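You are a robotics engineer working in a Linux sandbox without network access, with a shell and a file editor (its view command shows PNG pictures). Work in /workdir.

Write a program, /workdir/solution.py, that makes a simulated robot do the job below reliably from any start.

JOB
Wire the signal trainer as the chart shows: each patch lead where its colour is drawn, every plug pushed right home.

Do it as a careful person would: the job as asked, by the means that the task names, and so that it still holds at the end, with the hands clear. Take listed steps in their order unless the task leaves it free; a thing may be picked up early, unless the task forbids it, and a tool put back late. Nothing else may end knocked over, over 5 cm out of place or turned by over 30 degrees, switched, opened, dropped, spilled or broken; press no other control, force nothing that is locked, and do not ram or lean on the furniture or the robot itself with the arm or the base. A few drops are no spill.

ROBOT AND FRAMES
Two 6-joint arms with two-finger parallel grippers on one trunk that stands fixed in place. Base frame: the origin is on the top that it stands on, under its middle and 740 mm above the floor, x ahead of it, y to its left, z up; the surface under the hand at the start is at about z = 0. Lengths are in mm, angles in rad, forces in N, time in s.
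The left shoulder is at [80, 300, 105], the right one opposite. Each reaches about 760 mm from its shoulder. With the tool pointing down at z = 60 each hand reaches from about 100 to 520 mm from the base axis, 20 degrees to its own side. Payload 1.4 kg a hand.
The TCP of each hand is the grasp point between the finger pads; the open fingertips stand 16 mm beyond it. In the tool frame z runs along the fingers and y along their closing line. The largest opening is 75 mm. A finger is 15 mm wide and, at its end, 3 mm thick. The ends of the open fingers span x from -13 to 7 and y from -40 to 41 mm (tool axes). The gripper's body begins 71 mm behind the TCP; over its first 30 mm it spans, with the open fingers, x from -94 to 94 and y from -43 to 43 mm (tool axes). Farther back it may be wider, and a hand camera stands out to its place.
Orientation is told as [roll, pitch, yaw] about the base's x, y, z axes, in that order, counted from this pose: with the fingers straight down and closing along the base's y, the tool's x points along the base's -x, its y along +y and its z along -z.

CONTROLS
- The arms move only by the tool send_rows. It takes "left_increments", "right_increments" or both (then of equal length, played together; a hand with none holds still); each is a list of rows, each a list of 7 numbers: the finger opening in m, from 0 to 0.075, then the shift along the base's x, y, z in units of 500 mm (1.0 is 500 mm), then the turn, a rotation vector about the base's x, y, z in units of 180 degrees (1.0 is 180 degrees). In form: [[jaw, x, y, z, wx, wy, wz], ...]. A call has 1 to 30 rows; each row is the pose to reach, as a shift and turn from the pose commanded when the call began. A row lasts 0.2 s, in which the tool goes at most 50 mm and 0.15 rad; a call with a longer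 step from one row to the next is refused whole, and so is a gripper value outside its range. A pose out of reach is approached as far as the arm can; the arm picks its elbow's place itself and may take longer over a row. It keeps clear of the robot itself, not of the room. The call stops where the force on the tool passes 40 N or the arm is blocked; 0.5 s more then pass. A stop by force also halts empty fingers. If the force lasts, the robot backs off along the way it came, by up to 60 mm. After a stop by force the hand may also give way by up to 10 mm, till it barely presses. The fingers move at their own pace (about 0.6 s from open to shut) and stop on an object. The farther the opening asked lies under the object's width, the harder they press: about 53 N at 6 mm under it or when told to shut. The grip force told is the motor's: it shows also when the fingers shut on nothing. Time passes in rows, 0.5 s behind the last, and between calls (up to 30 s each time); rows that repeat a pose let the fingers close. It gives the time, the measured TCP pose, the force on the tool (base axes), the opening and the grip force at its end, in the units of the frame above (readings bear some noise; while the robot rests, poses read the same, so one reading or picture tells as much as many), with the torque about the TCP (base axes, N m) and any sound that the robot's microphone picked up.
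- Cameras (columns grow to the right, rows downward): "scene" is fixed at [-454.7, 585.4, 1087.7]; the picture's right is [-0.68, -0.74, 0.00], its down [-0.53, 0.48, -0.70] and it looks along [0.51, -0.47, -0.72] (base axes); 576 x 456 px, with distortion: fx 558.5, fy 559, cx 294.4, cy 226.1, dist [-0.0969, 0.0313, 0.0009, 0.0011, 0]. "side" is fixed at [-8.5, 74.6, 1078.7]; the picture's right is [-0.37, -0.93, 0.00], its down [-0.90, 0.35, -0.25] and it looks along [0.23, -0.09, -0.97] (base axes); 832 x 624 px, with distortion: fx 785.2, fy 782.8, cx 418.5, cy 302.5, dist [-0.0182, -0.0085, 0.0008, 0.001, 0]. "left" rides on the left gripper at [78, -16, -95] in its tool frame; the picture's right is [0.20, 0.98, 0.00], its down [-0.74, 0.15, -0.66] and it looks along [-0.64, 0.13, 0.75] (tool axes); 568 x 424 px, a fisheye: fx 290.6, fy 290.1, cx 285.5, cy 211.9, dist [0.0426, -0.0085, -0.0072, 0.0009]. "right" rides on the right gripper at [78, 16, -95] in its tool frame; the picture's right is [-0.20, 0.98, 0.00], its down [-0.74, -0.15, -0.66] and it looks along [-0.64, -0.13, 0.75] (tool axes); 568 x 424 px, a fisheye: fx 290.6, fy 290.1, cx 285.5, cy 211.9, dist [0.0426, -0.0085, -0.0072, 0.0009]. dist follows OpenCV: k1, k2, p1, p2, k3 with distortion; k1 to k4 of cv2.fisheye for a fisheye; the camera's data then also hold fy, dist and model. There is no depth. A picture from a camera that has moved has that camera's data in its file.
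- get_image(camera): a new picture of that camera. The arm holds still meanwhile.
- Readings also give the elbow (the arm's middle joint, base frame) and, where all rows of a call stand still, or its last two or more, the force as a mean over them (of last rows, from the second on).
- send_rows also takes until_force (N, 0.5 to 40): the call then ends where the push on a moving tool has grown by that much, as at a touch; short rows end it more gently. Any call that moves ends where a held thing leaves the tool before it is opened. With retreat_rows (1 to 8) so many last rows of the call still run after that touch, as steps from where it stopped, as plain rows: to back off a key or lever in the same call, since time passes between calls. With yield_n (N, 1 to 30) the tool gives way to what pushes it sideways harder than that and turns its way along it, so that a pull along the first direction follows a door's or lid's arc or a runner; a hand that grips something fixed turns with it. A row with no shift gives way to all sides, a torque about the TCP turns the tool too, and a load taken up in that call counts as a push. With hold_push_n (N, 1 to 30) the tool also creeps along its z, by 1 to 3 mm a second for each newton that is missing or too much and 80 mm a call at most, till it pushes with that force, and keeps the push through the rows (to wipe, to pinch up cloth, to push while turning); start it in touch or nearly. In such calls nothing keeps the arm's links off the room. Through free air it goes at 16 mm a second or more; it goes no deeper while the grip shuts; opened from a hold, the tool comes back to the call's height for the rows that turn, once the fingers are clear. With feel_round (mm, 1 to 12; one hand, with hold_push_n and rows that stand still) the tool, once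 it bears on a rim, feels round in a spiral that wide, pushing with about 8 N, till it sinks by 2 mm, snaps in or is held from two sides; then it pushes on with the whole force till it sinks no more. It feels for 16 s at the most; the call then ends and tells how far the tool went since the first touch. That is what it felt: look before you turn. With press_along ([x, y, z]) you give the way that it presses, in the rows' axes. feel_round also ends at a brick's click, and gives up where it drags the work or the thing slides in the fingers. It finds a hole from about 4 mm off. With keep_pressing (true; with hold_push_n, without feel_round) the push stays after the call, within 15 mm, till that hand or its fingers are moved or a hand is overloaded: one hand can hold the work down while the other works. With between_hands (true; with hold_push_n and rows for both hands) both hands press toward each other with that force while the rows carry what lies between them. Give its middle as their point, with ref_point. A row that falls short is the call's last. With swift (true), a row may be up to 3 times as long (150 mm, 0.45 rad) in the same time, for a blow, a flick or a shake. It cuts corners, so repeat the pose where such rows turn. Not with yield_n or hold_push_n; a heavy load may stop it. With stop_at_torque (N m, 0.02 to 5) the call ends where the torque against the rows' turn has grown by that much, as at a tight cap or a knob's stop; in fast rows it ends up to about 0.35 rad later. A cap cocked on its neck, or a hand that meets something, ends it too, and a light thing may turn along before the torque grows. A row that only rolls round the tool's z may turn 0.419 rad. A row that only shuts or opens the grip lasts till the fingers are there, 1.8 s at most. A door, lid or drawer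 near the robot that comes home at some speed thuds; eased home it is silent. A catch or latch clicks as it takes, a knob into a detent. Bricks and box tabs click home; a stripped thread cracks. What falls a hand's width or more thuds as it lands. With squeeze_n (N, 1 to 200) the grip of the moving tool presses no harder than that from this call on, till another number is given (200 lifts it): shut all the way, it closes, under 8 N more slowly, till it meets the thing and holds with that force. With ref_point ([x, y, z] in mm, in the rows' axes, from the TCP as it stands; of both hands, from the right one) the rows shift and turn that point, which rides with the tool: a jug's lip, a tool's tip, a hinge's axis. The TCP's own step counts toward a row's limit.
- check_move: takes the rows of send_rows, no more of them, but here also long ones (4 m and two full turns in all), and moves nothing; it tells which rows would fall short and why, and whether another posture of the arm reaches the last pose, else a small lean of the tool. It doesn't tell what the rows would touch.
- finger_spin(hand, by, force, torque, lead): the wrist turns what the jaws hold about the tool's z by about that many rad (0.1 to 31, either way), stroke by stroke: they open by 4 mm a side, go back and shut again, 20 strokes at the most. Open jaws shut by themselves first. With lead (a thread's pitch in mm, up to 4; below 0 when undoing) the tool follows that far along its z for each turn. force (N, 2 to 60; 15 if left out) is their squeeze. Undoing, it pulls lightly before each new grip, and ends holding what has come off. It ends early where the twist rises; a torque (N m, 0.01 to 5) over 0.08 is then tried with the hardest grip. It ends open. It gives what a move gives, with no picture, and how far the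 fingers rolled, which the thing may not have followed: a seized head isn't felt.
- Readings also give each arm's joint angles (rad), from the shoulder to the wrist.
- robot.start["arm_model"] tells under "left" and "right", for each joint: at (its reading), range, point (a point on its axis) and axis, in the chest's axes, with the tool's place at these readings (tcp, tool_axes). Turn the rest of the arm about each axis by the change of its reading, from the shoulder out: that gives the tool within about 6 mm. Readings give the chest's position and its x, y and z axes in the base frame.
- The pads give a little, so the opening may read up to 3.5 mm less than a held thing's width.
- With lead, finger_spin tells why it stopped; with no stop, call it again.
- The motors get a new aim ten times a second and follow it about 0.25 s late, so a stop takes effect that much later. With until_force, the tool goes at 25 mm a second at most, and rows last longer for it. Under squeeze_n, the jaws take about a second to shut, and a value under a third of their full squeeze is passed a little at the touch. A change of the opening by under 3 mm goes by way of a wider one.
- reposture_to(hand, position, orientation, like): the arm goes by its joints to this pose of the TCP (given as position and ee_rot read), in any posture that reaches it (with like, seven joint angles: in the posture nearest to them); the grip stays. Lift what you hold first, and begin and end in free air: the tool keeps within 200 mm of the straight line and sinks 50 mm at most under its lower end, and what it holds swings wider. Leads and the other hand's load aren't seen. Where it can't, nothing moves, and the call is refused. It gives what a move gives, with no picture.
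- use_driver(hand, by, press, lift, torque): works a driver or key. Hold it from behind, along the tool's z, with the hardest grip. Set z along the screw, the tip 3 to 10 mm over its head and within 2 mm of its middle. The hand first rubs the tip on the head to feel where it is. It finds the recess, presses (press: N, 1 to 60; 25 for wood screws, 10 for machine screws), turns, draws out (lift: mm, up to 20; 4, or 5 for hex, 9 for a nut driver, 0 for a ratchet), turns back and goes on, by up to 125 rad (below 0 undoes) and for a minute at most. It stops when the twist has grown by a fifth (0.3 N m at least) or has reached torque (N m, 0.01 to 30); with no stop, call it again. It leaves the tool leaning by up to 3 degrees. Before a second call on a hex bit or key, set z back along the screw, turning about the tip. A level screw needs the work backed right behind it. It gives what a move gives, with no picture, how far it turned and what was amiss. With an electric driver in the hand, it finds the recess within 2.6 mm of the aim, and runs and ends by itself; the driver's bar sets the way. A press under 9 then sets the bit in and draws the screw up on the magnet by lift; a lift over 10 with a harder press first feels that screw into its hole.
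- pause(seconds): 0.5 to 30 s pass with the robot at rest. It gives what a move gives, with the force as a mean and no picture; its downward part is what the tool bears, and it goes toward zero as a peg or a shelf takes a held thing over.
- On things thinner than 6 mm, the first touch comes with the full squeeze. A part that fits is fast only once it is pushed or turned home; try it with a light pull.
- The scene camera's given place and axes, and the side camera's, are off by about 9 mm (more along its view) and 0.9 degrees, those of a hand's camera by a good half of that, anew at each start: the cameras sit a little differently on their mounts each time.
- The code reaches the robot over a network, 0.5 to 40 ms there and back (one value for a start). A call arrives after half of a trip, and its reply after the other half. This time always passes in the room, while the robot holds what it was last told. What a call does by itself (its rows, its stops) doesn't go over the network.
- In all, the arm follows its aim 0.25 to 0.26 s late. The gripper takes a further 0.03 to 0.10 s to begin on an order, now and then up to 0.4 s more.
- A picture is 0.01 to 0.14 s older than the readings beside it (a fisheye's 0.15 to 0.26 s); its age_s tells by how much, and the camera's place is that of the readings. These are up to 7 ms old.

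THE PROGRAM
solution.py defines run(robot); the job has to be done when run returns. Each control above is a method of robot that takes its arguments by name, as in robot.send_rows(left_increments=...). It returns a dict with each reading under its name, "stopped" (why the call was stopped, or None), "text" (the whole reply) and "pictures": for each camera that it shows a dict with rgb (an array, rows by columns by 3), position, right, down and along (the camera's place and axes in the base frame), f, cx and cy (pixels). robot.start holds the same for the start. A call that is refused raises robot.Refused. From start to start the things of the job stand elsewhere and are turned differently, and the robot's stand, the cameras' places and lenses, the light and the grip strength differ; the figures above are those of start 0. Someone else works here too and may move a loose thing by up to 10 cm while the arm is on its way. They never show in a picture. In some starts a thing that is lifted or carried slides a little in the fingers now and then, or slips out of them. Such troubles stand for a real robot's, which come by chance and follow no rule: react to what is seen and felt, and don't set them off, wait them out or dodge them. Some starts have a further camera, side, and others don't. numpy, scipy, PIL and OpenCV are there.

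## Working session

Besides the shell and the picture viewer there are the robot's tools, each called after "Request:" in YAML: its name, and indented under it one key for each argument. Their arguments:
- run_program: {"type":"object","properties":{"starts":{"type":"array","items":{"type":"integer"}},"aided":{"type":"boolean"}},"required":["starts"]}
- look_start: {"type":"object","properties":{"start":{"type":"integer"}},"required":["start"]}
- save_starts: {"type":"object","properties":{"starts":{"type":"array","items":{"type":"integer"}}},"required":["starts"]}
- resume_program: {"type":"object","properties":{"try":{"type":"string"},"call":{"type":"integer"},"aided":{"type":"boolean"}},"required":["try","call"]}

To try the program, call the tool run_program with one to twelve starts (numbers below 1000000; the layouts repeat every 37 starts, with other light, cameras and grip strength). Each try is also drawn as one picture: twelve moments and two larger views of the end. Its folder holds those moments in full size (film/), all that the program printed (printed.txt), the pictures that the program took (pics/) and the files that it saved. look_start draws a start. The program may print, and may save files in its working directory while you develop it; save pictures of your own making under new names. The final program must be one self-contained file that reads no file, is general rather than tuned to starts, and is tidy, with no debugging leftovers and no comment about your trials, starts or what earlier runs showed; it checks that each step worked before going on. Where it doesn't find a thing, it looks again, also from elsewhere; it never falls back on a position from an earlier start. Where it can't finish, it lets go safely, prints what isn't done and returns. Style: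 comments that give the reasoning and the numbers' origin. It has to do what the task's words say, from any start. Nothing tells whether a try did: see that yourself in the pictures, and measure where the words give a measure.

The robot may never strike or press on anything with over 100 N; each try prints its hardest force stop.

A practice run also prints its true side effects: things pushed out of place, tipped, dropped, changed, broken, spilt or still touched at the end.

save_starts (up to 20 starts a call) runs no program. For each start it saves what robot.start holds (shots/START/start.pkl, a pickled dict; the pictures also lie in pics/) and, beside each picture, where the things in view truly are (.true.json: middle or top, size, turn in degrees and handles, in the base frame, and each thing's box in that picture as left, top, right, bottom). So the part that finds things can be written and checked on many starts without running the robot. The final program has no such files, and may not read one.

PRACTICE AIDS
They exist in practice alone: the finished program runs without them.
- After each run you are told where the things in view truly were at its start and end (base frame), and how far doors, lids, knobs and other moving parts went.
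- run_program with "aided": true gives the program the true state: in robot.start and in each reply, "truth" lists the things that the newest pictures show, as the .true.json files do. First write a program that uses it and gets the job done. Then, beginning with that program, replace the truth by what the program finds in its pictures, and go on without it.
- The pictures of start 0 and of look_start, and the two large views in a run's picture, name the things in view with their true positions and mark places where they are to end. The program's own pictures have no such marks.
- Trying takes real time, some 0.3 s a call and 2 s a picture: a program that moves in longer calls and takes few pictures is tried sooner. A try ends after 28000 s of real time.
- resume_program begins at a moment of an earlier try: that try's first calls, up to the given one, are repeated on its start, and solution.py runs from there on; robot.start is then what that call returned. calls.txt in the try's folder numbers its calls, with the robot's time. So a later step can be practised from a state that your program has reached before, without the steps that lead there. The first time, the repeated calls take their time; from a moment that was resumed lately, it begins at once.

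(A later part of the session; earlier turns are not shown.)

```bash
cd /workdir && cat src/e_bench.py src/f_chart.py
```

```text
# ---------------------------------------------------------------- what the hands must keep clear of

CHART_LEAN, CHART_HALF_WIDTH, CHART_HEIGHT = 30 * DEG, 212., 270.
PAD = np.array([1., 0., 11.])       # middle of the fingertips' pads, in the tool frame
PIN = TIP - HALF_BODY[0]
SLIDE = 9.                          # mm that a plug slides across the pads for each rad that it is turned


def held_plug(grip):
    """Middle and axes, in the tool frame, of a plug held at grip = (x, y, z, slant)."""
    return grip[..., :3], turn(1, grip[..., 3] - np.pi / 2)


def held_tip(grip):
    middle, axes = held_plug(grip)
    return middle + TIP * axes[..., 0]


def finger_shape(opening):
    """One finger as measured from pictures: (level, front to rear, inner and outer face, xyz)."""
    z, part = np.linspace(16, -58, 8)[:, None], np.linspace(0, 1, 4)
    up = (16 - z) / 74
    x = 7 + part * (np.interp(-z, [-16, 35, 58], [-5, -48, -96]) - 7)
    outer = opening / 2 + 3 + (1 - part) * 24 * up ** 1.5 + part * 10 * up
    return np.stack([vec(x, opening / 2, z), vec(x, outer, z)], 2)


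def hand_spheres(opening, camera):
    """The hand as spheres (x, y, z, radius); their margin grows with the distance from the fingertips."""
    finger = finger_shape(opening)[:, :, 1].reshape(-1, 3)
    spheres = [(x, side * y, z, (16 - z) / 11) for x, y, z in finger for side in (1, -1)]
    spheres += [(x, y, z, 14) for x in (-88, -44, 0) for y in (-38, 0, 38) for z in (-72, -95)]
    spheres += [(-44, 0, -130, 40), (*camera + [4, 0, -5], 25)]
    spheres += [(x, camera[1] * x / 80, -101, 12) for x in (25, 45, 65)]
    return np.array(spheres)


def open_sight(view, margin=7):
    """1 where a hand camera's picture shows the room, 0 where it shows the hand or the lens's rim."""
    lens, hidden = view.at(*view.arm.camera()), np.zeros(view.rgb.shape[:2], np.uint8)
    for side in (1, -1):
        uv = lens.project(finger_shape(view.width) * [1, side, 1])
        for level in range(7):
            cv2.fillConvexPoly(hidden, cv2.convexHull(uv[level:level + 2].reshape(-1, 2).astype(np.int32)), 1)
    rail = lens.project(vec(7, np.linspace(-70, 70, 9), -65))
    cv2.fillPoly(hidden, [np.vstack([rail, rail[::-1] + [0, 300]]).astype(np.int32)], 1)
    hidden[norm(np.indices(hidden.shape).T - view.centre[::-1]).T > 1.07 * view.focal[0]] = 1
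    return 1 - cv2.dilate(hidden, np.ones((2 * margin + 1,) * 2)).astype(np.float32)


def box_distance(points, low, high):
    over = np.maximum(low - points, points - high)
    return norm(np.maximum(over, 0)) + np.minimum(over.max(-1), 0)


def post_distance(points, xy, radius, top):
    return np.maximum(norm(points[..., :2] - xy) - radius, points[..., 2] - top)


class Bench:
    """Where the trainer, the chart and the table's edges are, and which sockets are filled."""

    def __init__(self, arms):
        self.arms = arms
        self.t, self.yaw = np.zeros(3), 0.
        self.chart = None               # foot of the chart's face: (middle, yaw)
        self.edges = np.zeros((0, 3))   # walls may stand at the table's edges: (nx, ny, offset)
        self.seated = {}

    @property
    def R(self):
        return turn(2, self.yaw)

    def local(self, points):
        return (points - self.t) @ self.R

    def world(self, points):
        return points @ self.R.T + self.t

    def clearance(self, points):
        """Distance of points from everything but the table top."""
        local = self.local(points)
        gaps = [box_distance(local, *CASE), post_distance(points, (0, 0), 55, 2000)]    # camera pole
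        gaps += [post_distance(local, xy, 12, TOP + 25) for xy in KNOBS]
        gaps += [post_distance(local, SOCKETS[i, :2], 8, TOP + 38) for i in self.seated]
        for arm in self.arms:
            gaps += [post_distance(points, arm.kin.base[:2], 50, 150),
                     box_distance(points - arm.kin.base, [-38, -102, -20], [38, 102, 15])]
        if self.chart is None:          # until it is found, it may stand anywhere behind the trainer
            behind, half_width = local - [55, 0, 0], 330
        else:
            behind, half_width = (points - self.chart[0]) @ turn(2, self.chart[1]), CHART_HALF_WIDTH
        gaps += [behind @ [-np.cos(CHART_LEAN), 0, np.sin(CHART_LEAN)]]
        gaps[-1] = np.maximum.reduce([gaps[-1], abs(behind[..., 1]) - half_width, behind[..., 2] - CHART_HEIGHT])
        gaps += [edge[2] - points[..., :2] @ edge[:2] for edge in self.edges]
        return np.minimum.reduce(gaps)

    def room(self, arm, q, opening, tips=True):
        """Least clearance of the hand at motor angles q; without `tips` these may touch the table."""
        spheres = hand_spheres(opening, arm.mount.t)
        q = q + arm.bend(q)
        (p, R), joints = arm.kin.forward(q), arm.kin.joints(q)
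        points = p[..., None, :] + spheres[:, :3] @ inv(R)
        # The motor of the wrist's second joint stands out from the wrist centre.
        motor = apply(turn(2, q[..., 0]) @ turn(1, arm.kin.plane(q)[1]), [70, 0, 0])[..., None, :]
        points = np.concatenate([points, joints[..., 3:, :], joints[..., 3:, :] + motor], -2)
        radii = np.r_[spheres[:, 3], 42, 45]
        height = points[..., 2] + (0 if tips else np.r_[ramp(spheres[:, 2], -30, 0) * 20, 0, 0])
        shoulder, upper = joints[..., :1, :], joints[..., 1:2, :] - joints[..., :1, :]
        along = np.clip(((points - shoulder) * upper).sum(-1) / (upper * upper).sum(-1), 0, 1)
        own_arm = norm(points - shoulder - along[..., None] * upper) - 45
        return (np.minimum.reduce([self.clearance(points), height, own_arm]) - radii).min(-1)

    def cost(self, arm, q, opening, wanted=10., tips=True):
        """Price of passing through the postures q (last axis but one): infinite if impossible."""
        margin = arm.kin.margin(q).min(-1)
        cost = np.full(margin.shape, np.inf)
        possible = margin > .035
        if possible.any():
            room = self.room(arm, q[possible], opening, tips).min(-1)
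            cost[possible] = np.where(room < 0, np.inf, 2 * ramp(room, wanted, 0) ** 2
                                      + ramp(margin[possible], .2, .035) ** 2)
        return cost

    # ------------------------------------------------------------ choosing poses

    def viewpoints(self, arm, target, distances, lowest, tilts=(-40, -25, -10, 5, 15)):
        """Postures in which the target shows just ahead of the fingers, and their prices."""
        side, tilt, distance = combos(bearing(arm.kin.base - target) + np.arange(-100, 101, 20) * DEG,
                                      np.array(tilts) * DEG, distances)
        R = tool_axes(side, tilt)
        p = target - apply(R, arm.mount.t + distance[:, None] * unit(vec(-.25, -arm.mount.t[1] / 200, 1)))
        q = arm.solve(p, R)
        cost = self.cost(arm, q[:, None], arm.jaw, wanted=40) + np.where(p[:, 2] < lowest, np.inf, 0)
        return q, cost + ramp(-tilt, -.2, .7) ** 2

    def grasps(self, arm, plug, opening):
        """Ways to take a plug, as (price, p, R, slant), cheapest first.

        The slant is the pin's angle from the fingers' direction toward the camera side. The
        hand leans over the plug's cable end, so that little turning is left to do.
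        """
        way, lean, roll, skew = combos([1, -1], np.arange(-20, 41, 5) * DEG, np.arange(-20, 21, 10) * DEG,
                                       np.array([-15, 0, 15]) * DEG)
        R = turn(2, plug[3] + skew) @ turn(0, roll) @ tool_axes((way < 0) * np.pi, way * lean)
        p = plug[:3] - R @ PAD
        slant = way * (np.pi / 2 - plug[4] - lean)
        q = arm.solve(p[:, None] + np.array([0, 30])[:, None] * UP, R[:, None])
        cost = (self.cost(arm, q, opening, tips=False) + ramp(abs(slant), 55 * DEG, 110 * DEG) * 5
                + .3 * (way < 0) + (roll / (13 * DEG)) ** 2 + (skew / (14 * DEG)) ** 2)
        cost[lean > np.where(way > 0, 31, 41) * DEG] = np.inf       # the fingers' sloping edge limits this
        return [(cost[i], p[i], R[i], slant[i]) for i in np.argsort(cost) if cost[i] < np.inf]

    def pivots(self, arm, grip, goal, near):
        """Ways to turn a held plug to the slant `goal` against a wall of the trainer.

        The pin's tip stays on one spot while the hand swings up and in: first till the plug is
        nearly upright, then tilting. Returns (price, direction of the push, p, R, grips) along it.
        """
        walls = ([(x, s * CASE[1, 1], -s * np.pi / 2) for s in (1, -1) for x in np.linspace(-112, 22, 6)]
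                 + [(CASE[0, 0], y, 0.) for y in np.linspace(-126, 126, 9)])
        wall, skew, dip = combos(np.arange(len(walls)), np.array([-20, 0, 20]) * DEG, np.array([35, 42, 50]) * DEG)
        x, y, push = np.array(walls)[wall].T
        spot, push = self.world(vec(x, y, TOP - 14)), push + self.yaw + skew
        way, part = np.sign(grip[3] - goal), np.linspace(0, 1, 9)
        last = way * 8 * DEG - goal
        first = way * np.minimum(np.pi / 2 - dip - way * grip[3], way * last)
        R = tool_axes(push[:, None] + (way < 0) * np.pi, first[:, None] + ramp(part, .35, 1) * (last - first[:, None]))
        grips = grip + part[:, None] * (goal - grip[3]) * np.array([SLIDE, 0, 0, 1])
        p = spot[:, None] - 2 * heading(push)[:, None] - apply(R, held_tip(grips))
        cost = (self.cost(arm, arm.solve(p[:, ::2] + 2 * UP, R[:, ::2]), 12) + norm(spot - near) / 120
                + abs(skew) * 2 + ramp(dip, 50 * DEG, 35 * DEG) ** 2)
        return [(cost[i], heading(push[i]), p[i], R[i], grips) for i in np.argsort(cost)[:8] if cost[i] < np.inf]

    def insertions(self, arm, socket, slants):
        """Ways to hold a plug upright over a socket, as (price, camera side, slant), cheapest first."""
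        hole = self.world(SOCKETS[socket])
        side, slant = combos(bearing(arm.kin.base - hole) + np.arange(-120, 121, 10) * DEG, slants)
        R = tool_axes(side, -slant)
        p = hole - R @ PAD + TIP * UP
        q = arm.solve(p[:, None] + np.array([-PIN + 4, 25])[:, None] * UP, R[:, None])
        cost = self.cost(arm, q, 18, wanted=15) + ((slant - 17 * DEG) / (15 * DEG)) ** 2 + .1 * q[:, 0, 5] ** 2
        return [(cost[i], side[i], slant[i]) for i in np.argsort(cost) if cost[i] < np.inf]


# ---------------------------------------------------------------- the chart

# The chart draws the panel 1.165 times its size, with the controller's row 227 mm up its face.
DOTS = SOCKETS[:, :2] * 1.165 + [227, 0]
# The chart's inks, as parts of the paper's brightness.
INKS = {'red': (.9, .25, .25), 'yellow': (1.1, .9, .27), 'blue': (.27, .45, .9),
        'green': (.23, .58, .33), 'white': (1.1, 1.1, 1.1), 'black': (.24, .24, .25)}


def on_chart(pose, spots):
    """Base-frame points of spots (up the face, to the left) for poses (x, y, yaw) of its foot."""
    face = vec(spots[..., 0] * np.sin(CHART_LEAN), spots[..., 1], spots[..., 0] * np.cos(CHART_LEAN))
    points = face.reshape(-1, 3) @ inv(turn(2, pose[..., 2])) + (pose * [1, 1, 0])[..., None, :]
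    return points.reshape(pose.shape[:-1] + face.shape)


def circle(radius, n):
    return radius * heading((np.arange(n) + .5) * 2 * np.pi / n)[:, :2]


def find_chart(bench, views):
    """Pose of the chart's foot, from the pattern of its dots, and the mean contrast of these."""
    inks = [np.dstack([smooth(np.log(v.rgb.min(-1) + np.float32(10)), .8), v.sight]) for v in views]
    spots = DOTS[:, None] + np.vstack([circle(5.5, 4), circle(12.5, 6)])

    def score(poses, blur=None):
        points, total, count = on_chart(poses, spots), 0., 0.
        for view, ink in zip(views, inks):
            values = sample(ink, view.project(points))
            seen = values[..., 1].min(-1) > .9
            paper = np.sort(values[..., 4:, 0])[..., 2]
            total += seen * np.clip(paper - values[..., :4, 0].max(-1), 0, .6)
            count += seen
        return (total / (count + .5)).mean(-1)
    x, y, yaw = combos(np.arange(40, 240, 5.), np.arange(-160, 161, 5.), np.arange(-16, 17, 4) * DEG)
    poses = bench.world(vec(x, y, 0)) + vec(0, 0, bench.yaw + yaw)
    pose = optimise(score, poses[score(poses).argmax()], [5, 5, 4 * DEG], rounds=8)
    return pose, score(pose[None])[0]


def read_chart(pose, views):
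    """{colour: (socket, socket)} as drawn, or None unless every lead is plain to read."""
    step, corner = 1.5, np.array([120., -180.])
    points = on_chart(pose, grid(corner[0], 255, corner[1], 180, step)[..., :2])
    sheets = []
    for view in views:
        uv = view.project(points)
        sheet, seen = sample(view.rgb.astype(np.float32), uv), sample(view.sight, uv) > .9
        paper = smooth(cv2.morphologyEx(smooth(sheet, 1), cv2.MORPH_CLOSE, np.ones((19, 19))), 3)
        sheets.append(np.ma.array(sheet / (paper + 1), mask=np.dstack([~seen] * 3)))
    sheet = np.ma.median(np.ma.stack(sheets), 0).filled(9).astype(np.float32)

    def colours(spots):
        return sample(sheet, ((spots - corner) / step)[..., ::-1])

    def match(spots, ink):
        return ramp(norm(colours(spots) - ink), .5, .2).mean(-1)
    if colours(DOTS[:, None] + circle(6, 6)).max() > 2:     # a dot shows in no view
        return None
    lines = DOTS[:, None, None] + np.linspace(.2, .8, 13)[:, None] * (DOTS - DOTS[:, None])[:, :, None]
    wiring = {}
    for colour, ink in INKS.items():
        # A plug fills its dot to the middle, where a free socket is drawn with a dark hole.
        dots = np.minimum(match(DOTS[:, None] + circle(1, 3), ink), match(DOTS[:, None] + circle(4.5, 6), ink))
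        pairs = np.triu(np.minimum.outer(dots, dots) * (1 + match(lines, ink)), 1)
        second, best = np.argsort(pairs, None)[-2:]
        if pairs.flat[best] < .6 or pairs.flat[second] > .75 * pairs.flat[best]:
            return None
        wiring[colour] = tuple(int(i) for i in np.unravel_index(best, pairs.shape))
    return wiring if len({i for pair in wiring.values() for i in pair}) == 2 * len(wiring) else None
```

```bash
cd /workdir && cat src/g_setup.py src/h_job.py
```

```text
# ---------------------------------------------------------------- getting to know the place

class Setback(Exception):
    """A step did not work; the job goes on with a new look."""


class Workplace:
    """The arms, what they know of the bench, and their ways through free air."""

    def __init__(self, robot):
        self.robot = robot
        self.arms = [Arm(robot, hand) for hand in ('left', 'right')]
        self.bench = Bench(self.arms)
        self.workers = []               # arms that reach the trainer
        self.active = None
        self.wiring = None

    def look(self, arm):
        view = arm.look()
        view.sight = open_sight(view)
        DBG.look(self, view)  #DBG
        return view

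    def lifted(self, arm, q, height, inward):
        """Motor angles from q straight up to `height`, then `inward` mm toward the arm's base."""
        p, R = arm.place(q)
        top = vec(p[0], p[1], max(p[2], height))
        way = np.vstack([np.linspace(p, top, int((top[2] - p[2]) / 20) + 2),
                         top + inward * heading(bearing(arm.kin.base - p))])
        way = arm.solve(way, R)
        # High up the wrist cannot keep the tool's tilt; it stays at its limit.
        return np.clip(way, arm.kin.range[:, 0] + .03, arm.kin.range[:, 1] - .03)

    def travel(self, arm, goal, lowest=0., hold=1):
        """Up, across and down to the motor angles `goal`, on the lowest way that is clear."""
        if self.active not in (None, arm):
            self.park(self.active)
        self.active = arm
        ways = []
        for inward in (0, 70, 140):
            for height in (lowest, 110, 140, 170, 210):
                up, down = (self.lifted(arm, q, max(height, lowest), inward) for q in (arm.q, goal))
                path = np.vstack([up, np.linspace(up[-1], down[-1], 24), down[::-1], goal])
                room = self.bench.room(arm, path, max(arm.jaw, 12), tips=False)
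                spare = (room - np.minimum(12, np.linspace(room[0], room[-1], len(room)) - 3)).min()
                ways.append((min(spare, 0), -len(ways), np.vstack([up[1:], down[::-1], goal])))
                if spare >= 0:
                    break
            if spare >= 0:
                break
        spare, _, path = max(ways, key=lambda way: way[:2])
        DBG.say('travel', arm.hand, 'way', len(ways), 'spare', round(spare), 'to', arm.place(goal)[0])  #DBG
        if spare < -10:
            raise Setback('no clear way for the %s arm' % arm.hand)
        if arm.follow(path, hold=hold) or abs(arm.q - goal).max() > .12:
            raise Setback('the %s arm was held up on its way' % arm.hand)

    def park(self, arm):
        """Folds an arm back over its own side of the table."""
        self.active = arm
        self.travel(arm, np.array([.15 * np.sign(arm.kin.base[1]), -.45, 1.85, 1.15, np.pi / 2, 0]), 170)
        self.active = None

    def look_at(self, arm, target, distances=(190, 230), lowest=120., unlike=(), near=None, **options):
        """A picture of the target from a direction unlike that of the given views, in a posture
        near the given one; None if it is out of reach."""
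        q, cost = self.bench.viewpoints(arm, target, distances, lowest, **options)
        p, R = arm.place(q)
        cost += .15 * norm(q - arm.q) if near is None else .6 * norm(q - near)
        for view in unlike:
            cost += 3 * ramp(norm(unit(p + R @ arm.mount.t - target) - unit(view.t - target)), .55, 0)
        if cost.min() == np.inf:
            return None
        self.travel(arm, q[cost.argmin()], lowest, hold=2)
        return self.look(arm)

    # ------------------------------------------------------------ trainer and arms

    def find_trainer(self):
        """Roughly, from the fixed cameras; if the arms hide it, again with the arms folded back."""
        pictures = {k: v for k, v in self.robot.start['pictures'].items() if k in ('scene', 'side')}
        for _ in range(2):
            score, x, y, yaw = max(search_panel(View(picture), (120, 640, -760, 560), 2., np.arange(-40, 41, 1.5) * DEG)
                                   for picture in pictures.values())
            if score > 4.5:             # of 14 sockets; clutter reaches about 3
                self.bench.t, self.bench.yaw = vec(x, y, 0), yaw
                return
            self.bench.t = vec(900, 0, 0)
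            for arm in self.arms:
                self.park(arm)
            pictures = {k: self.robot.get_image(camera=k)['pictures'][k] for k in pictures}
        raise Setback('the trainer was not found')

    def calibrate(self, sightings):
        """Fits the arms' errors and the trainer's place to the sockets seen in many views."""
        bench, n = self.bench, len(SPREAD)
        arms = [arm for arm in self.arms if any(view.arm is arm for view, _ in sightings)]
        data = []
        for arm in arms:
            views, found = zip(*[s for s in sightings if s[0].arm is arm])
            data.append((np.array([v.q for v in views]), np.array([v.lag for v in views]),
                         np.repeat(np.arange(len(views)), [len(f) for f in found]),
                         SOCKETS[[i for f in found for i in f]], np.array([uv for f in found for uv in f.values()])))

        def misfits(x):
            for k, (arm, (q, lag, index, sockets, pixels)) in enumerate(zip(arms, data)):
                errors = USUAL + SPREAD * x[3 + n * k:][:n]
                (p, R), (t, M) = arm.place(q, lag, errors), arm.camera(errors)
                points = sockets @ turn(2, x[2]).T + vec(x[0], x[1], 0)
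                yield arm.mount.lens(apply(inv(R @ M)[index], points - (p + R @ t)[index])) - pixels
        x = np.concatenate([bench.t[:2], [bench.yaw]] + [(arm.errors - USUAL) / SPREAD for arm in arms])
        # The sockets of one view share its error, so each counts as if it were 2 px uncertain.
        x = least_squares(lambda x: np.r_[np.vstack(list(misfits(x))).ravel() / 2, x[3:]], x,
                          x_scale=np.r_[10, 10, .03, np.ones(len(x) - 3)]).x
        bench.t, bench.yaw = vec(x[0], x[1], 0), x[2]
        for k, arm in enumerate(arms):
            arm.errors = USUAL + SPREAD * x[3 + n * k:][:n]
        return np.concatenate([np.sqrt(np.bincount(d[2], norm(e) ** 2) / np.bincount(d[2]))
                               for d, e in zip(data, misfits(x))])

    def refreshed(self, view):
        """A view placed anew by the latest calibration."""
        placed = view.arm.view(view.picture, view.q, view.lag)
        placed.sight, placed.width = view.sight, view.width
        return placed

    def tour(self):
        """Looks at the panel from postures as unlike as possible; returns the views."""
        bench, sightings, views = self.bench, [], []
        self.workers = [arm for arm in self.arms if norm(bench.world(CASE.mean(0)) - arm.kin.base) < 560]
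        for arm in sorted(self.workers, key=lambda arm: norm(bench.t - arm.kin.base)):
            visited, good, arm.jaw = [], 0, 4.     # shut fingers hide least
            while good < 10 and len(visited) < 18:
                # The first view keeps well away, as the trainer's place may be 40 mm off until then.
                options = [bench.viewpoints(arm, bench.world(vec(x, y, TOP)), (170, 210, 250), 120 if good > 2 else 165)
                           for x in (-70, -20) for y in (-60, 0, 60)]
                q, cost = (np.concatenate(part) for part in zip(*options))
                if visited:
                    cost -= 5 * norm((q[:, None] - visited) * [1.5, 1, 1, 1, 1.3, .6]).min(1) * min(1, .3 + .25 * good)
                if cost.min() == np.inf:
                    break
                visited.append(q[cost.argmin()])
                self.travel(arm, visited[-1], 140, hold=2)
                views.append(self.look(arm))
                found = find_collars(views[-1].within(bench.t, bench.R), 40 if good > 2 else 110)
                DBG.say('tour', arm.hand, len(found))  #DBG
                if len(found) >= 6:
                    good += 1
                    sightings.append((views[-1], found))
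                    errors = self.calibrate(sightings)
            if good < 6:
                self.workers.remove(arm)
        if not self.workers:
            raise Setback('the hand cameras did not get to see the panel')
        DBG.say('calibrated', errors, bench.t, bench.yaw / DEG, [a.errors * np.r_[[1e3] * 18, 1, 1, 1, [1e3] * 5] for a in self.workers])  #DBG
        for arm in self.workers:
            plans = [sample(v.rgb, self.refreshed(v).project(bench.world(grid(-110, 25, -130, 130, 5., TOP))))
                     for v, _ in sightings if v.arm is arm]
            paper = np.concatenate(plans).reshape(-1, 3).astype(float)
            paper = np.median(paper[paper.sum(1) > np.median(paper.sum(1))], 0)
            arm.white = paper / paper.mean()
        placed = [resect(self.refreshed(view).within(bench.t, bench.R), SOCKETS[list(found)],
                         np.array(list(found.values())), .7, 4., .015) for view, found in sightings]
        self.print = Print(placed)
        return [self.refreshed(view) for view in views]

    def study_chart(self, views):
        """Finds and reads the chart; looks at it from further sides until it is plain."""
        bench, frontal = self.bench, []
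        for attempt in range(8):
            pose, contrast = find_chart(bench, views + frontal)
            if contrast > .22:          # a true fit gives 0.3 or more, others stay under 0.15
                bench.chart = pose * [1, 1, 0], pose[2]
                self.wiring = read_chart(pose, views + frontal) if frontal else None
                DBG.say('chart', bench.local(bench.chart[0]), (pose[2] - bench.yaw) / DEG, contrast, self.wiring)  #DBG
                if self.wiring:
                    return
            else:
                pose = bench.world(vec(100, 0, 0)) + UP * bench.yaw
            target = on_chart(pose, np.array([170., (0, 80, -80)[attempt % 3]]))
            view = self.look_at(self.active or self.workers[0], target, (260, 300, 340), 150,
                                unlike=frontal, tilts=(-75, -60, -45))
            frontal += [view] if view else []
        raise Setback('the chart could not be read')


# ---------------------------------------------------------------- the job

OPEN = 28.          # finger opening around a plug: 8 mm to spare a side, clear of the next plug


def usual_grip(slant):
    return np.r_[PAD, slant]


class Job(Workplace):

    def plugs_in(self, view, colour, area):
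        """(quality, pose) of the plugs of a colour that lie on the table in this view."""
        layers, found = colour_layers(view, colour), []
        layers[..., 0] *= view.sight
        for middle, angle in plug_blobs(view, layers, area, 6.):
            if self.bench.clearance(middle) < 0:
                continue
            fits = [fit_plug([(view, layers)], np.r_[middle, angle + flip, 0, 0], [3, 3, 1, .2, .01, .01],
                             np.array([9, 9, 2, 1, .02, .02])) for flip in (0, np.pi)]
            pose, quality = max(fits, key=lambda fit: fit[1][0])
            found.append((quality[0], pose))
        return found

    def inspect(self, arm, colour, grip, doubt):
        """Looks at the held plug, whose grip may be `doubt` off; returns (view, grip, quality)."""
        view = self.look(arm)
        lens, layers = view.at(*arm.camera()), colour_layers(view, colour)

        def score(x, blur):
            support, length = plug_fit(lens, layers, *held_plug(x), blur)
            return support - .2 * length - 2 * (((x - grip) / doubt) ** 2).sum(-1)
        best = optimise(score, grip, 1.3 * doubt, size=400)
        support, length = plug_fit(lens, layers, *held_plug(best[None]), 1.5)
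        DBG.held(arm, view, colour, best, support[0] / length[0])  #DBG
        return view, best, support[0] / length[0]

    def take(self, arm, p, R):
        """Grips a lying plug so lightly that it can still be turned between the pads."""
        arm.jaw = OPEN
        self.travel(arm, arm.solve(p + 30 * UP, R))
        arm.glide(p + 9 * UP, R, step=8)
        arm.glide(p - 7 * UP, R, step=5)
        DBG.say('down', arm.pose[0] - p, arm.force)  #DBG
        arm.jaw = 16.
        arm.send([arm.q], touching=True, squeeze_n=200)
        for _ in range(8):
            arm.grip(0., squeeze_n=4)
            DBG.say('gripped', arm.pose[0] - p, arm.width, arm.squeeze)  #DBG
            if arm.squeeze > 9:         # a grip can be made harder but not lighter: begin again
                arm.grip(16., squeeze_n=200)
            elif arm.width < 12.5:
                break
        arm.glide(p + 35 * UP, R)

    def pivot(self, arm, push, p, R, grips):
        """Pushes the pin against the wall until the hand has come to the end of the planned swing."""
        before = p[0] - 12 * push
        self.travel(arm, arm.solve(before, R[0]), 75)
        if abs(arm.pose[0][2] - before[2]) > 2.5:
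            arm.glide(before, R[0], step=5)
        DBG.say('before', arm.pose[0] - before)  #DBG
        # Turning takes about 0.65 times the squeeze; the swing starts with less and adds the rest.
        force, q, tips = .5 + .45 * arm.squeeze, arm.solve(p, R), held_tip(grips)
        lag, leads = arm.lag, []
        for change in np.diff(q, axis=0, prepend=[arm.q]):
            lag = np.where(abs(change) > .003, PLAY * np.sign(change), lag)
            leads.append(lag)
        aims = [arm.pushing(*pose, force * share * push, tip)
                for *pose, tip, share in zip(p, R, tips, ramp(np.arange(len(p)), 0, 2))]
        arm.play(np.array(aims) + leads, step=5, touching=True)
        for _ in range(7):
            short = (p[-1] + R[-1] @ PAD - arm.pose[0] - arm.pose[1] @ PAD)
            DBG.say('pivot', force, 'short', short @ push, short[2], arm.width, arm.squeeze, arm.force)  #DBG
            if short @ push < 2.5:
                break
            force += min(1.2, .22 * short @ push)       # the wrist gives 4 mm a newton
            arm.play([arm.pushing(p[-1], R[-1], force * push, tips[-1]) + lag], step=3, touching=True)
        arm.play([arm.q, *arm.straight(arm.pose[0] - 18 * push + 12 * UP)], hold=2)
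        return grips[-1]

    def sight_socket(self, arm, view, grip, socket):
        """Where the socket's mouth lies in the arm's own coordinates, and the plug's true direction."""
        bench = self.bench
        local = view.within(bench.t, bench.R)
        placed = self.print.register(local)
        if placed is None:
            raise Setback('the panel does not show')
        mouth = view.t + view.R @ placed.R.T @ (SOCKETS[socket] - placed.t)
        up = view.R @ placed.R.T @ UP
        DBG.sight(self, arm, view, placed, grip, socket, mouth, up)  #DBG
        return mouth, up

    def insert(self, arm, colour, grip, socket, side):
        hole = self.bench.world(SOCKETS[socket])
        R = tool_axes(side, -grip[3])
        self.travel(arm, arm.solve(hole + 18 * UP - R @ held_tip(grip), R), 125, hold=2)
        view, grip, quality = self.inspect(arm, colour, grip, np.array([1., .5, 1., 3 * DEG]))
        mouth, up = self.sight_socket(arm, view, grip, socket)
        for attempt in range(4):
            tip, R = held_tip(grip), exp_rot(np.cross(UP, up)) @ tool_axes(side, -grip[3])
            arm.glide(mouth + 8 * UP - R @ tip, R, step=5)
            change = arm.align(tip, mouth)
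            start = arm.q + arm.lag - PLAY * [0, 0, 0, 1, 1, 0]
            end = start.copy()
            end[1] = arm.q[1] + change[1] + PLAY[1] + .016 / abs(arm.kin.jacobian(arm.q, tip)[2, 1])
            arm.send(np.linspace(start, end, 9), touching=True)
            p, R0 = arm.pose
            DBG.say('peck', norm(change[3:5]) * 190, p + R0 @ tip - mouth, arm.force, arm.reply.get('heard'))  #DBG
            view, _, _ = self.inspect(arm, colour, grip, np.array([1., .5, 1., 3 * DEG]))  #DBG
            self.sight_socket(arm, view, grip, socket)  #DBG
            if (p + R0 @ tip - mouth)[2] < -6.5:
                break
            grip = grip - np.r_[1.5 * unit(tip - arm.mount.t), 0]
            arm.play([arm.q], touching=True, hold=0)
            arm.glide(mouth + 18 * UP - R @ tip, R)
        else:
            raise Setback('missed')
        here = p + R0 @ tip
        home = vec(here[0], here[1], mouth[2] - PIN)
        aims = [arm.pushing(home - R0 @ tip, R0, -f * UP, tip) for f in (5, 10, 15, 20, 25)]
        arm.play(aims, step=6, hold=2, touching=True)
        p, R0 = arm.pose
        DBG.say('home', p + R0 @ tip - mouth, arm.force, arm.reply.get('heard'))  #DBG
        arm.play([arm.q], touching=True, hold=1)
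        view, _, _ = self.inspect(arm, colour, grip, np.array([1., .5, 1., 3 * DEG]))  #DBG
        self.sight_socket(arm, view, grip, socket)  #DBG
        self.bench.seated[socket] = colour
        arm.grip(22., squeeze_n=200)
        p, R = arm.pose
        arm.glide(p + 45 * UP, R, step=12)
```

```bash
cd /workdir && cat dev.py solution.py last.sh crops.sh lastpics.sh mont.py; ls runs shots
```

```text
import glob,pickle,os,json,time
for _f in sorted(glob.glob('/workdir/src/*.py')): exec(compile(open(_f).read(),_f,'exec'))
np.set_printoptions(precision=1,suppress=True,linewidth=170)
from mont import mont
class Fake:
    def __init__(s,start): s.start=start
def draw_plug(im,view,x,k=1,o=(0,0),col=(255,0,255)):
    A=plug_axes(x); P=lambda p:tuple(np.round(((view.project(x[:3]+A@np.array(p,float))-o+.5)*k-.5)*16).astype(int).tolist())
    for a in(-1,1):
        for b in(-1,1):
            for p,q in(((-13,6*a,6*b),(13,6*a,6*b)),((13*a,-6,6*b),(13*a,6,6*b)),((13*a,6*b,-6),(13*a,6*b,6))): cv2.line(im,P(p),P(q),col,1,cv2.LINE_AA,4)
    cv2.circle(im,P((TIP,0,0)),32,col,-1,cv2.LINE_AA,4)
def crop_plug(view,x,k=3,r=45):
    o=np.round(view.project(x[:3]+plug_axes(x)[:,0]*6)).astype(int)-r; im=cv2.warpAffine(view.rgb,np.array([[1.,0,-o[0]],[0,1,-o[1]]]),(2*r,2*r)); im=cv2.resize(im,None,fx=k,fy=k,interpolation=cv2.INTER_CUBIC); draw_plug(im,view,x,k,o); return im[...,::-1]
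class Counted:
    """counts calls so that checkpoints can be resumed"""
    def __init__(s,robot,n=0): s._r=robot; s.n=n; s.start=robot.start; s.Refused=robot.Refused; s.truth=None; s.t=0
    def __getattr__(s,k):
        f=getattr(s._r,k)
        def g(**kw):
            s.n+=1; r=f(**kw)
            if 'truth' in r and r['truth']: s.truth=r['truth']
            s.t=r.get('time',s.t)
            if r.get('stopped'): DBG.say('   STOP',r['stopped'][:100])
            for key in r:
                if 'sound' in key or 'heard' in key or 'reach' in key: DBG.say('   ',key,r[key])
            return r
        return g
class DBG:
    robot=None; views=[]
    @staticmethod
    def say(*a): print(f'[{DBG.robot.n if DBG.robot else 0}]',*[round(float(x),2) if isinstance(x,(float,np.floating)) else x for x in a],file=open('log.txt','a'),flush=True)
    @staticmethod
    def look(W,v):
        v.call=DBG.robot.n; DBG.views.append((v.call,v.arm.hand,v.q,v.lag,v.width,v.t,v.R,v.arm.errors,v.arm.white,{k:x for k,x in v.picture.items() if k!='rgb'},DBG.robot.truth,W.bench.t,W.bench.yaw))
    @staticmethod
    def flush(): pickle.dump(DBG.views,open('views.pkl','wb'))
    @staticmethod
    def check(W,tag,extra=None):
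        r=W.robot; W.robot=None
        for a in W.arms: a.robot=None
        pickle.dump((W,r.n,extra),open(f'ck_{r.n}.pkl','wb')); DBG.say('CHECKPOINT',tag); W.robot=r
        for a in W.arms: a.robot=r
        DBG.flush()
    @staticmethod
    def load(robot,f):
        W,n,extra=pickle.load(open(f,'rb')); DBG.robot=W.robot=Counted(robot,n)
        for a in W.arms: a.robot=W.robot
        return W,extra
    @staticmethod
    def plug(colour,near):
        T=[t for t in DBG.robot.truth or [] if t['name']==colour+' banana plug']
        if T: t=min(T,key=lambda t:norm(near-t['centre'])); return np.array(t['centre']),t['tilt'],t['yaw']
def _held(arm,view,colour,grip,q):
    p,R=arm.pose; m,A=held_plug(grip); u=R@A[:,0]; t=DBG.plug(colour,p)
    DBG.say('held',colour,grip[:3],round(grip[3]/DEG,1),'q',q,'w',arm.width,'tilt',round(np.degrees(np.arccos(-u[2])),1),'truth',*(['tilt',t[1],'d',p+R@m+4.5*u-t[0]] if t else []))
    x=np.r_[p+R@m,0,0,0]; Aw=R@A; x[3]=bearing(Aw[:,0]); x[4]=-np.arcsin(Aw[2,0]); Y=(turn(2,x[3])@turn(1,x[4])).T@Aw; x[5]=np.arctan2(Y[2,1],Y[1,1])
    cv2.imwrite(f'held_{DBG.robot.n:03d}.png',crop_plug(view,x,3,55))
DBG.held=staticmethod(_held)
def table_plugs(W,views,colour):
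    b=W.bench; area=(b.t[0]-330,b.t[0]+260,b.t[1]-450,b.t[1]+450); c=[]
    for v in views:
        c+=[(q,x) for q,x in W.plugs_in(v,colour,area) if q>.44]
    c.sort(key=lambda f:-f[0]); out=[]
    for q,x in c:
        if all(norm(x[:2]-y[:2])>20 for y in out): out.append(x)
    return out
def close_look(W,arm,colour,x):
    c,p,R,slant=W.bench.grasps(arm,x,OPEN)[0]
    arm.jaw=OPEN
    v=W.look_at(arm,x[:3],(150,170),45,near=arm.solve(p,R))
    f=W.plugs_in(v,colour,(x[0]-40,x[0]+40,x[1]-40,x[1]+40))
    q,y=min(f,key=lambda f:norm(f[1][:2]-x[:2])); DBG.say('close',colour,q,y[:3],y[3]/DEG,'moved',y[:3]-x[:3],'truth',DBG.plug(colour,y[:3]))
    t=DBG.plug(colour,y[:3])
    if t: DBG.gauge=(y[:3]+4.5*plug_axes(y)[:,0]-t[0])*[1,1,0]; DBG.say('gauge',DBG.gauge)
    cv2.imwrite(f'close_{DBG.robot.n:03d}.png',crop_plug(v,y))
    return y
def add_print(W,views):
    L=[]
    for v in views:
        loc=v.within(W.bench.t,W.bench.R); fo=find_collars(loc,15)
        if len(fo)>=6: L.append(resect(loc,SOCKETS[list(fo)],np.array(list(fo.values())),.7,4,.015))
    W.print=Print(L); return L
def load_views(run,W):
    out=[]
    V=pickle.load(open(run+'/views.pkl','rb')); files=[f for f in sorted(glob.glob(run+'/pics/*.png')) if ('left' in f or 'right' in f) and '/000_' not in f][-len(V):]
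    for (call,hand,q,lag,width,t,R,errors,white,pic,truth,bt,byaw),f in zip(V,files):
        pic=dict(pic,rgb=np.ascontiguousarray(cv2.imread(f)[...,::-1])); v=View(pic,t,R); v.arm=W.arms[hand=='right']; v.q,v.lag,v.width,v.call,v.truth,v.file=q,lag,width,call,truth,f; v.sight=open_sight(v); out.append(v)
    return out

def _sight(W,arm,view,loc2,grip,socket,mouth,up):
    t,M=arm.camera(); R=loc2.R@M.T; p=loc2.t-R@t
    tip=p+R@held_tip(grip); ax=R@held_plug(grip)[1][:,0]
    DBG.say('sight',socket,'tip-hole',tip-SOCKETS[socket],'axis',ax[:2]/DEG,'mouth-kin',mouth-W.bench.world(SOCKETS[socket]),'onplane',(loc2.on_plane(loc2.project(tip),TOP)-SOCKETS[socket])[:2])
    o=np.round(loc2.project(tip)).astype(int)-[55,45]; k=3; im=cv2.resize(cv2.warpAffine(view.rgb,np.array([[1.,0,-o[0]],[0,1,-o[1]]]),(110,110)),None,fx=k,fy=k,interpolation=cv2.INTER_CUBIC)
    for r in(2,7.1):
        for u in loc2.project(SOCKETS[socket]+r*heading(np.arange(24)*np.pi/12)): cv2.circle(im,tuple(np.round((u-o+.5)*k-.5).astype(int).tolist()),1,(0,255,255),-1)
    cv2.circle(im,tuple(np.round((loc2.project(tip)-o+.5)*k-.5).astype(int).tolist()),2,(255,0,255),-1)
    cv2.imwrite(f'sight_{DBG.robot.n:03d}.png',im[...,::-1])
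DBG.sight=staticmethod(_sight)
def one_plug(W,arm,colour,x,socket):
    x=close_look(W,arm,colour,x)
    c,p,R,slant=W.bench.grasps(arm,x,OPEN)[0]; DBG.say('grasp',c,p,slant/DEG)
    W.take(arm,p,R)
    c,side,goal=W.bench.insertions(arm,socket,np.arange(5,40,5)*DEG)[0]
    pv=W.bench.pivots(arm,slant,goal,x[:3])[0]; DBG.say('pivot plan',pv[0],pv[1],pv[2][0],'goal',goal/DEG)
    W.pivot(arm,*pv[1:])
    v,grip,q=W.inspect(arm,colour,usual_grip(goal),np.array([3,1,3,15*DEG]))
    arm.grip(0.,squeeze_n=200)
    c,side,_=W.bench.insertions(arm,socket,[grip[3]])[0]
    W.insert(arm,colour,grip,socket,side)
DBG.gauge=np.zeros(3)
def true_grip(arm,colour,near=0.):
    p,R=arm.pose; t=DBG.plug(colour,p)
    if t is None or norm(t[0]+DBG.gauge-p)>50: return None
    s=np.arange(-120,120,.25)*DEG; u=vec(np.sin(s),0,np.cos(s))@R.T; e=abs(np.degrees(np.arccos(-u[:,2]))-t[1])+.02*abs(s-near)/DEG
    i=e.argmin(); m=(t[0]+DBG.gauge-4.5*u[i]-p)@R
    return np.r_[m,s[i]]
def tg(W,arm,colour,tag,near,push=None):
    W.look(arm); g=true_grip(arm,colour,near); p,R=arm.pose
    if g is None: DBG.say(tag,None); return
    L=W.bench.local
    DBG.say(tag,'grip',g[:3],round(g[3]/DEG),'tooltilt',round(np.degrees(np.arcsin(R[2,0])),1),'pad',L(p+R@PAD),'tip',L(p+R@held_tip(g)),'w',arm.width,arm.squeeze,arm.force)
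    return g

def trial(W,arm,colour,x,way,back,goal):
    x=close_look(W,arm,colour,x)
    y=x.copy(); y[:3]-=back*plug_axes(x)[:,0]; y[2]=6
    G=[g for g in W.bench.grasps(arm,y,OPEN) if g[3]*way>0]
    if not G: DBG.say('no grasp',colour,way); return
    c,p,R,slant=G[0]; DBG.say('== TRIAL',colour,'way',way,'back',back,'slant',slant/DEG,'cost',c)
    g0=np.r_[PAD+back*vec(np.sin(slant),0,np.cos(slant)),slant]
    P=W.bench.pivots(arm,g0,goal*DEG,x[:3])
    if not P: DBG.say('no pivot'); return
    W.take(arm,p,R); tg(W,arm,colour,'taken',slant)
    g=W.pivot(arm,*P[0][1:]); DBG.say('expected',g[:3],goal); tg(W,arm,colour,'off',g[3])
    W.inspect(arm,colour,g,np.array([4,1,4,12*DEG]))
    W.travel(arm,arm.solve(p+35*UP,R),80); arm.grip(28.,squeeze_n=200); arm.glide(p+80*UP)
import sys
sys.path.insert(0,'/workdir')
from dev import *
def run(robot):
  try:
    W,views=DBG.load(robot,'/workdir/runs/014_start0/ck_45.pkl'); add_print(W,views)
    L,Rr=W.arms
    P={c:sorted(table_plugs(W,views,c),key=lambda x:x[0]) for c in('yellow','blue','red','white','green')}
    for arm,c,i,way,back,goal in((L,'blue',1,-1,7,15),(L,'yellow',0,-1,4,15),(L,'red',1,-1,4,8),(Rr,'white',0,1,0,22),(Rr,'green',1,-1,7,15),(Rr,'white',1,1,3,22),(Rr,'red',0,1,0,22),(L,'yellow',1,1,-3,22),(L,'blue',0,-1,4,15)):
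        try: trial(W,arm,c,P[c][i],way,back,goal)
        except (Setback,ValueError) as e: DBG.say('FAIL',repr(e))
  finally: DBG.flush()
#!/bin/bash
d=$(ls -d /workdir/runs/* | tail -1); echo $d; cat $d/log.txt | cut -c1-230; cat $d/printed.txt | tail -20
#!/bin/bash
d=${3:-$(ls -d /workdir/runs/* | tail -1)}; cd $d; python3 /workdir/mont.py /workdir/v/a.png ${1:-6} ${2:-0.55} $(ls close_*png held_*png sight_*png 2>/dev/null | sort -t_ -k2)
#!/bin/bash
# usage: lastpics.sh cols scale [glob]
d=$(ls -d runs/* | tail -1); python3 mont.py v/a.png $1 $2 $(ls $d/pics/*${3}.png | grep -v '/000_')
import cv2,sys,numpy as np
def mont(files,cols,out,scale=1.0,labels=None):
    ims=[cv2.imread(f) if isinstance(f,str) else f for f in files]
    ims=[cv2.resize(i,None,fx=scale,fy=scale,interpolation=cv2.INTER_AREA if scale<1 else cv2.INTER_CUBIC) for i in ims]
    h=max(i.shape[0] for i in ims);w=max(i.shape[1] for i in ims)
    rows=(len(ims)+cols-1)//cols
    M=np.zeros((rows*h,cols*w,3),np.uint8)
    for k,i in enumerate(ims):
        r,c=divmod(k,cols);M[r*h:r*h+i.shape[0],c*w:c*w+i.shape[1]]=i
        t=labels[k] if labels else (files[k][-28:] if isinstance(files[k],str) else str(k))
        cv2.putText(M,t,(c*w+3,r*h+14),0,0.45,(0,255,255),1)
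    cv2.imwrite(out,M)
if __name__=='__main__':
    mont(sys.argv[4:],int(sys.argv[2]),sys.argv[1],float(sys.argv[3]))
runs:
003_start0
004_start0
005_start0
006_start0
007_start0
008_start0
009_start0
010_start0
010_start1
010_start13
010_start7
011_start0
012_start0
013_start0
013_start1
013_start13
013_start3
014_start0
014_start3
015_start0
016_start0
017_start0
018_start0
019_start0
020_start0
021_start0
022_start0
023_start0
024_start0
025_start0
026_start0
027_start0
028_start0
029_start0

shots:
0
1
10
11
12
13
14
15
16
17
18
19
2
20
21
22
23
24
25
26
3
4
5
6
7
8
9
```

View /workdir/start0/pics/000_side.png

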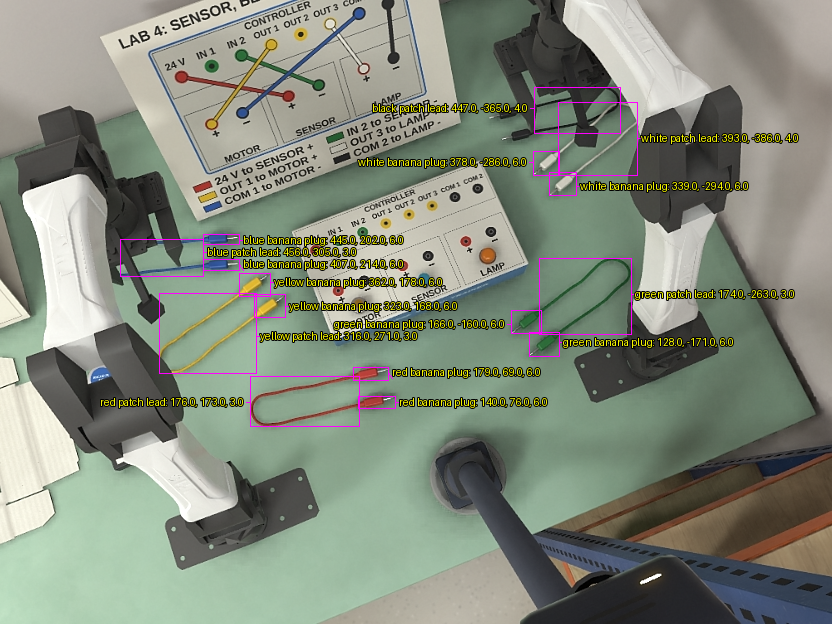

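```bash
cd /workdir && ./last.sh; cat runs/028_start0/log.txt | cut -c1-200
```

```text
/workdir/runs/029_start0
[45] travel left way 1 spare 0 to [459.4 256.2  63.8]
[47] close blue 0.83 [460.  197.2   6.5] 251.33 moved [ 1.2 -5.5  0.8] truth (array([445., 202.,   6.]), 90, -102.0)
[47] gauge [13.5 -9.1  0. ]
[47] == TRIAL blue way -1 back 7 slant -54.79 cost 0.89
[47] travel left way 1 spare 0 to [462.4 209.6  45.4]
[51] down [ 1.4 -1.9  5.4] [0.9 2.5 7.5]
[53] gripped [ 2.  -3.2  3.8] 11.7 6.7
[55] taken grip [-2.3 -0.1 16.3] -54 tooltilt -35.2 pad [ 85.4 252.6  26.4] tip [ 74.8 218.5  24. ] w 11.7 6.7 [-0.5 -1.9 -4. ]
[55] travel left way 1 spare 0 to [367.4 132.9  72.6]
[57] before [ 0.3 -1.3  0.2]
[58] pivot 3.47 short -7.18 -3.55 12.0 4.5 [ 6.4 -2.3  2.6]
[59] expected [ 6.2  0.  15. ] 15
[60] off grip [ 8.7  1.8 14.5] 22 tooltilt -23.5 pad [ -5.1 155.2  80.8] tip [ -3.7 159.9  44.5] w 11.7 5.1 [ 0.5 -1.8 -1.9]
[61] held blue [ 8.7  0.5 14.5] 29.5 q 0.77 w 11.7 tilt 6.0 truth tilt 2 d [12.3 -8.4  0. ]
[61] travel left way 1 spare 0 to [462.4 209.6  50.4]
[64] travel left way 1 spare 0 to [339.2 143.3  81. ]
[66] close yellow 0.83 [334.3 166.8   7.1] 283.81 moved [-0.4 -0.1  1.3] truth (array([323., 168.,   6.]), 90, -59.0)
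[66] gauge [12.4 -5.6  0. ]
[66] == TRIAL yellow way -1 back 4 slant -54.94 cost 0.3
[66] travel left way 1 spare 0 to [332.  176.   45.6]
[69] down [-0.4  1.   2.3] [-0.4  6.  13.7]
[71] gripped [-1.1 -0.5  2.1] 16.5 3.2
[72] gripped [-1.2 -0.5  2.1] 16.5 2.6
[73] gripped [-1.2 -0.5  2.1] 16.5 2.9
[74] gripped [-1.2 -0.5  2.1] 16.5 3.3
[75] gripped [-1.2 -0.4  2.1] 16.5 3.0
[76] gripped [-1.2 -0.4  2.1] 16.5 2.5
[77] gripped [-1.2 -0.4  2.1] 16.2 2.9
[78] gripped [-1.2 -0.4  2.1] 16.2 2.1
[80] taken grip [ 5.  -0.4 24.3] -54 tooltilt -35.3 pad [-39.2 219.5  33.3] tip [-30.8 186.2  19.6] w 11.4 6.9 [ 1.1  1.3 -3.2]
[80] travel left way 1 spare 0 to [340.6 130.9  70.6]
[81]    STOP stopped in row 15 (left hand): the held thing left the tool; the commanded pose is now the measured 
[81] FAIL Setback('the left arm was held up on its way')
Traceback (most recent call last):
  File "solution.py", line 10, in run
    try: trial(W,arm,c,P[c][i],way,back,goal)
                       ~~~~^^^
IndexError: list index out of range
[54] travel left way 1 spare 0 to [313.7 124.7  70.6]
[55] before [ 1.  -4.4  1.3]
[56] pivot 3.52 short 5.89 6.92 11.7 7.1 [ 4.1 -1.4  1.9]
[57] pivot 4.71 short 2.34 6.18 11.7 8.2 [2.1 0.5 1.4]
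[58] expected [11.2  0.  11.   0.3]
[59] off grip [11.7  0.5 12.6] 18 tooltilt -20.1 pad [-63.9 159.5  63.7] tip [-65.1 167.7  28.6] w 11.7 7.8 [ 0.3 -2.4 -2.1]
[60] held yellow [11.7  0.1 12.4] 21.1 q 0.81 w 11.7 tilt 3.1 truth tilt 4 d [11.8 -6.   0.2]
[61] travel left way 1 spare 0 to [307.3  59.1 114.8]
[63] held yellow [11.8  0.1 12.4] 21.8 q 0.53 w 10.8 tilt 1.2 truth tilt 1 d [10.5 -5.5  0.1]
[63] sight 8 tip-hole [ 2.9 -0.8 19.6] axis [0.4 1.1] mouth-kin [ 0.2  0.9 -0. ] onplane [ 14.6 -15.6]
[67] peck 0.47 [ 0.2 -0.8 -8.1] [-0.5 -0.7  4.2] None
[68] held yellow [11.1  0.6 12. ] 18.2 q 0.34 w 10.8 tilt 1.5 truth tilt 2 d [11.2 -6.3  1. ]
[68] sight 8 tip-hole [ 0.5 -0.3 -7.1] axis [-0.8  1.7] mouth-kin [-0.1  0.4 -1. ] onplane [-3.6  4.9]
[69]     heard snap
[69] home [ -0.1   0.7 -17.4] [-1.1  1.2 22.8] snap
[71] held yellow [11.9  0.2 12.4] 20.5 q 0.46 w 10.8 tilt 0.5 truth tilt 2 d [10.7 -5.9  0.2]
[71] sight 8 tip-hole [  0.4  -0.2 -16.4] axis [-0.7  1.6] mouth-kin [0.3 0.1 0.2] onplane [-9.  11.7]
[73] CHECKPOINT one
[73] travel left way 2 spare 0 to [385.8 142.7  81.2]
[75] close yellow 0.84 [377.6 165.4   6.4] 7.31 moved [-2.4 -0.6  0.4] truth (array([370., 172.,   6.]), 90, -81.0)
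[75] gauge [12.1 -6.   0. ]
[75] grasp 0.3 -54.84
[75] travel left way 1 spare 0 to [372.2 164.7  46. ]
[78] down [-0.8  1.   1.7] [-1.8  1.7 12.8]
[80] gripped [ 2.  -4.1  1.5] 11.1 17.5
[82] taken grip [ 3.8  1.2 11.9] -54 tooltilt -35.6 pad [  4.8 214.4  33.5] tip [ 32.7 219.4  30.6] w 11.1 17.8 [-1.4 -0.1 -4.3]
[82] CHECKPOINT taken
[82] 0.99 [-0. -1.  0.] [367.2 115.7  67.9]
[82] travel left way 1 spare 0 to [367.4 127.7  67.9]
[83] before [ 2.7 -0.3  2.2]
[85] pivot 8.55 short -36.03 -7.23 11.4 2.3 [ 5.8 -0.9  0.9]
[86] expected [12.8  0.  11.   0.3]
[87] off grip [24.2  1.4 -3.1] 10 tooltilt -36.4 pad [ -2.6 118.   77.4] tip [ -0.5 131.3  48.3] w 11.4 1.8 [ 2.  -2.3 -2.5]
[88] held yellow [13.3  1.6  4.8] 43.5 q 0.61 w 11.4 tilt 7.1 truth tilt 27 d [ 11.5 -16.8  -0.4]
[89] travel left way 1 spare 0 to [375.9 -35.8 111.7]
[91] held yellow [13.8  2.   4.7] 45.6 q 0.62 w 10.2 tilt 2.5 truth tilt 20 d [18.8 -8.4  0.7]
[91] sight 3 tip-hole [-2.1  2.8 19.3] axis [-2.1  1.5] mouth-kin [ 0.7 -0.2 -0.1] onplane [36.1 -1.3]
[98] peck 1.22 [-1.3 -1.5 -1.4] [-2.3  3.2  5.5] None
[99] held yellow [14.4  1.9  4.3] 49.0 q 0.62 w 10.2 tilt 3.6 truth tilt 18 d [16.8 -9.2  0.9]
[99] sight 3 tip-hole [-0.1 -0.8 -1.4] axis [0.2 0.8] mouth-kin [-0.5 -0.9 -0.1] onplane [-3.  -0.5]
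[108] peck 0.97 [ 0.1 -1.  -1.6] [-6.4  5.8  5.8] None
[109] held yellow [14.7  1.9  3.3] 48.6 q 0.62 w 10.2 tilt 3.9 truth tilt 19 d [17.  -7.5  0.5]
[109] sight 3 tip-hole [-0.1 -1.4 -1.2] axis [-0.7  0.4] mouth-kin [ 0.9  0.2 -0.5] onplane [-2.7 -1.1]
[114] peck 0.55 [-1.9 -0.1 -0.5] [-0.3  1.8  4. ] None
[115] held yellow [15.2  1.5  2.4] 46.4 q 0.61 w 10.2 tilt 1.4 truth tilt 19 d [15.3 -8.1  1.2]
[115] sight 3 tip-hole [-1.3  0.1 -0.5] axis [-0.3  0.7] mouth-kin [ 0.1 -0.5 -0.1] onplane [-2.4  0.2]
[122] peck 0.23 [ 0.5 -0.4 -0.9] [-6.3  6.5  6.2] None
[123] held yellow [16.2  1.4  1.1] 47.6 q 0.6 w 10.2 tilt 2.5 truth tilt 20 d [14.4 -8.2  0.4]
[123] sight 3 tip-hole [ 0.5 -0.5 -0.3] axis [-0.3  0.5] mouth-kin [ 0.8 -0.1 -0.7] onplane [-0.2 -0.5]
```

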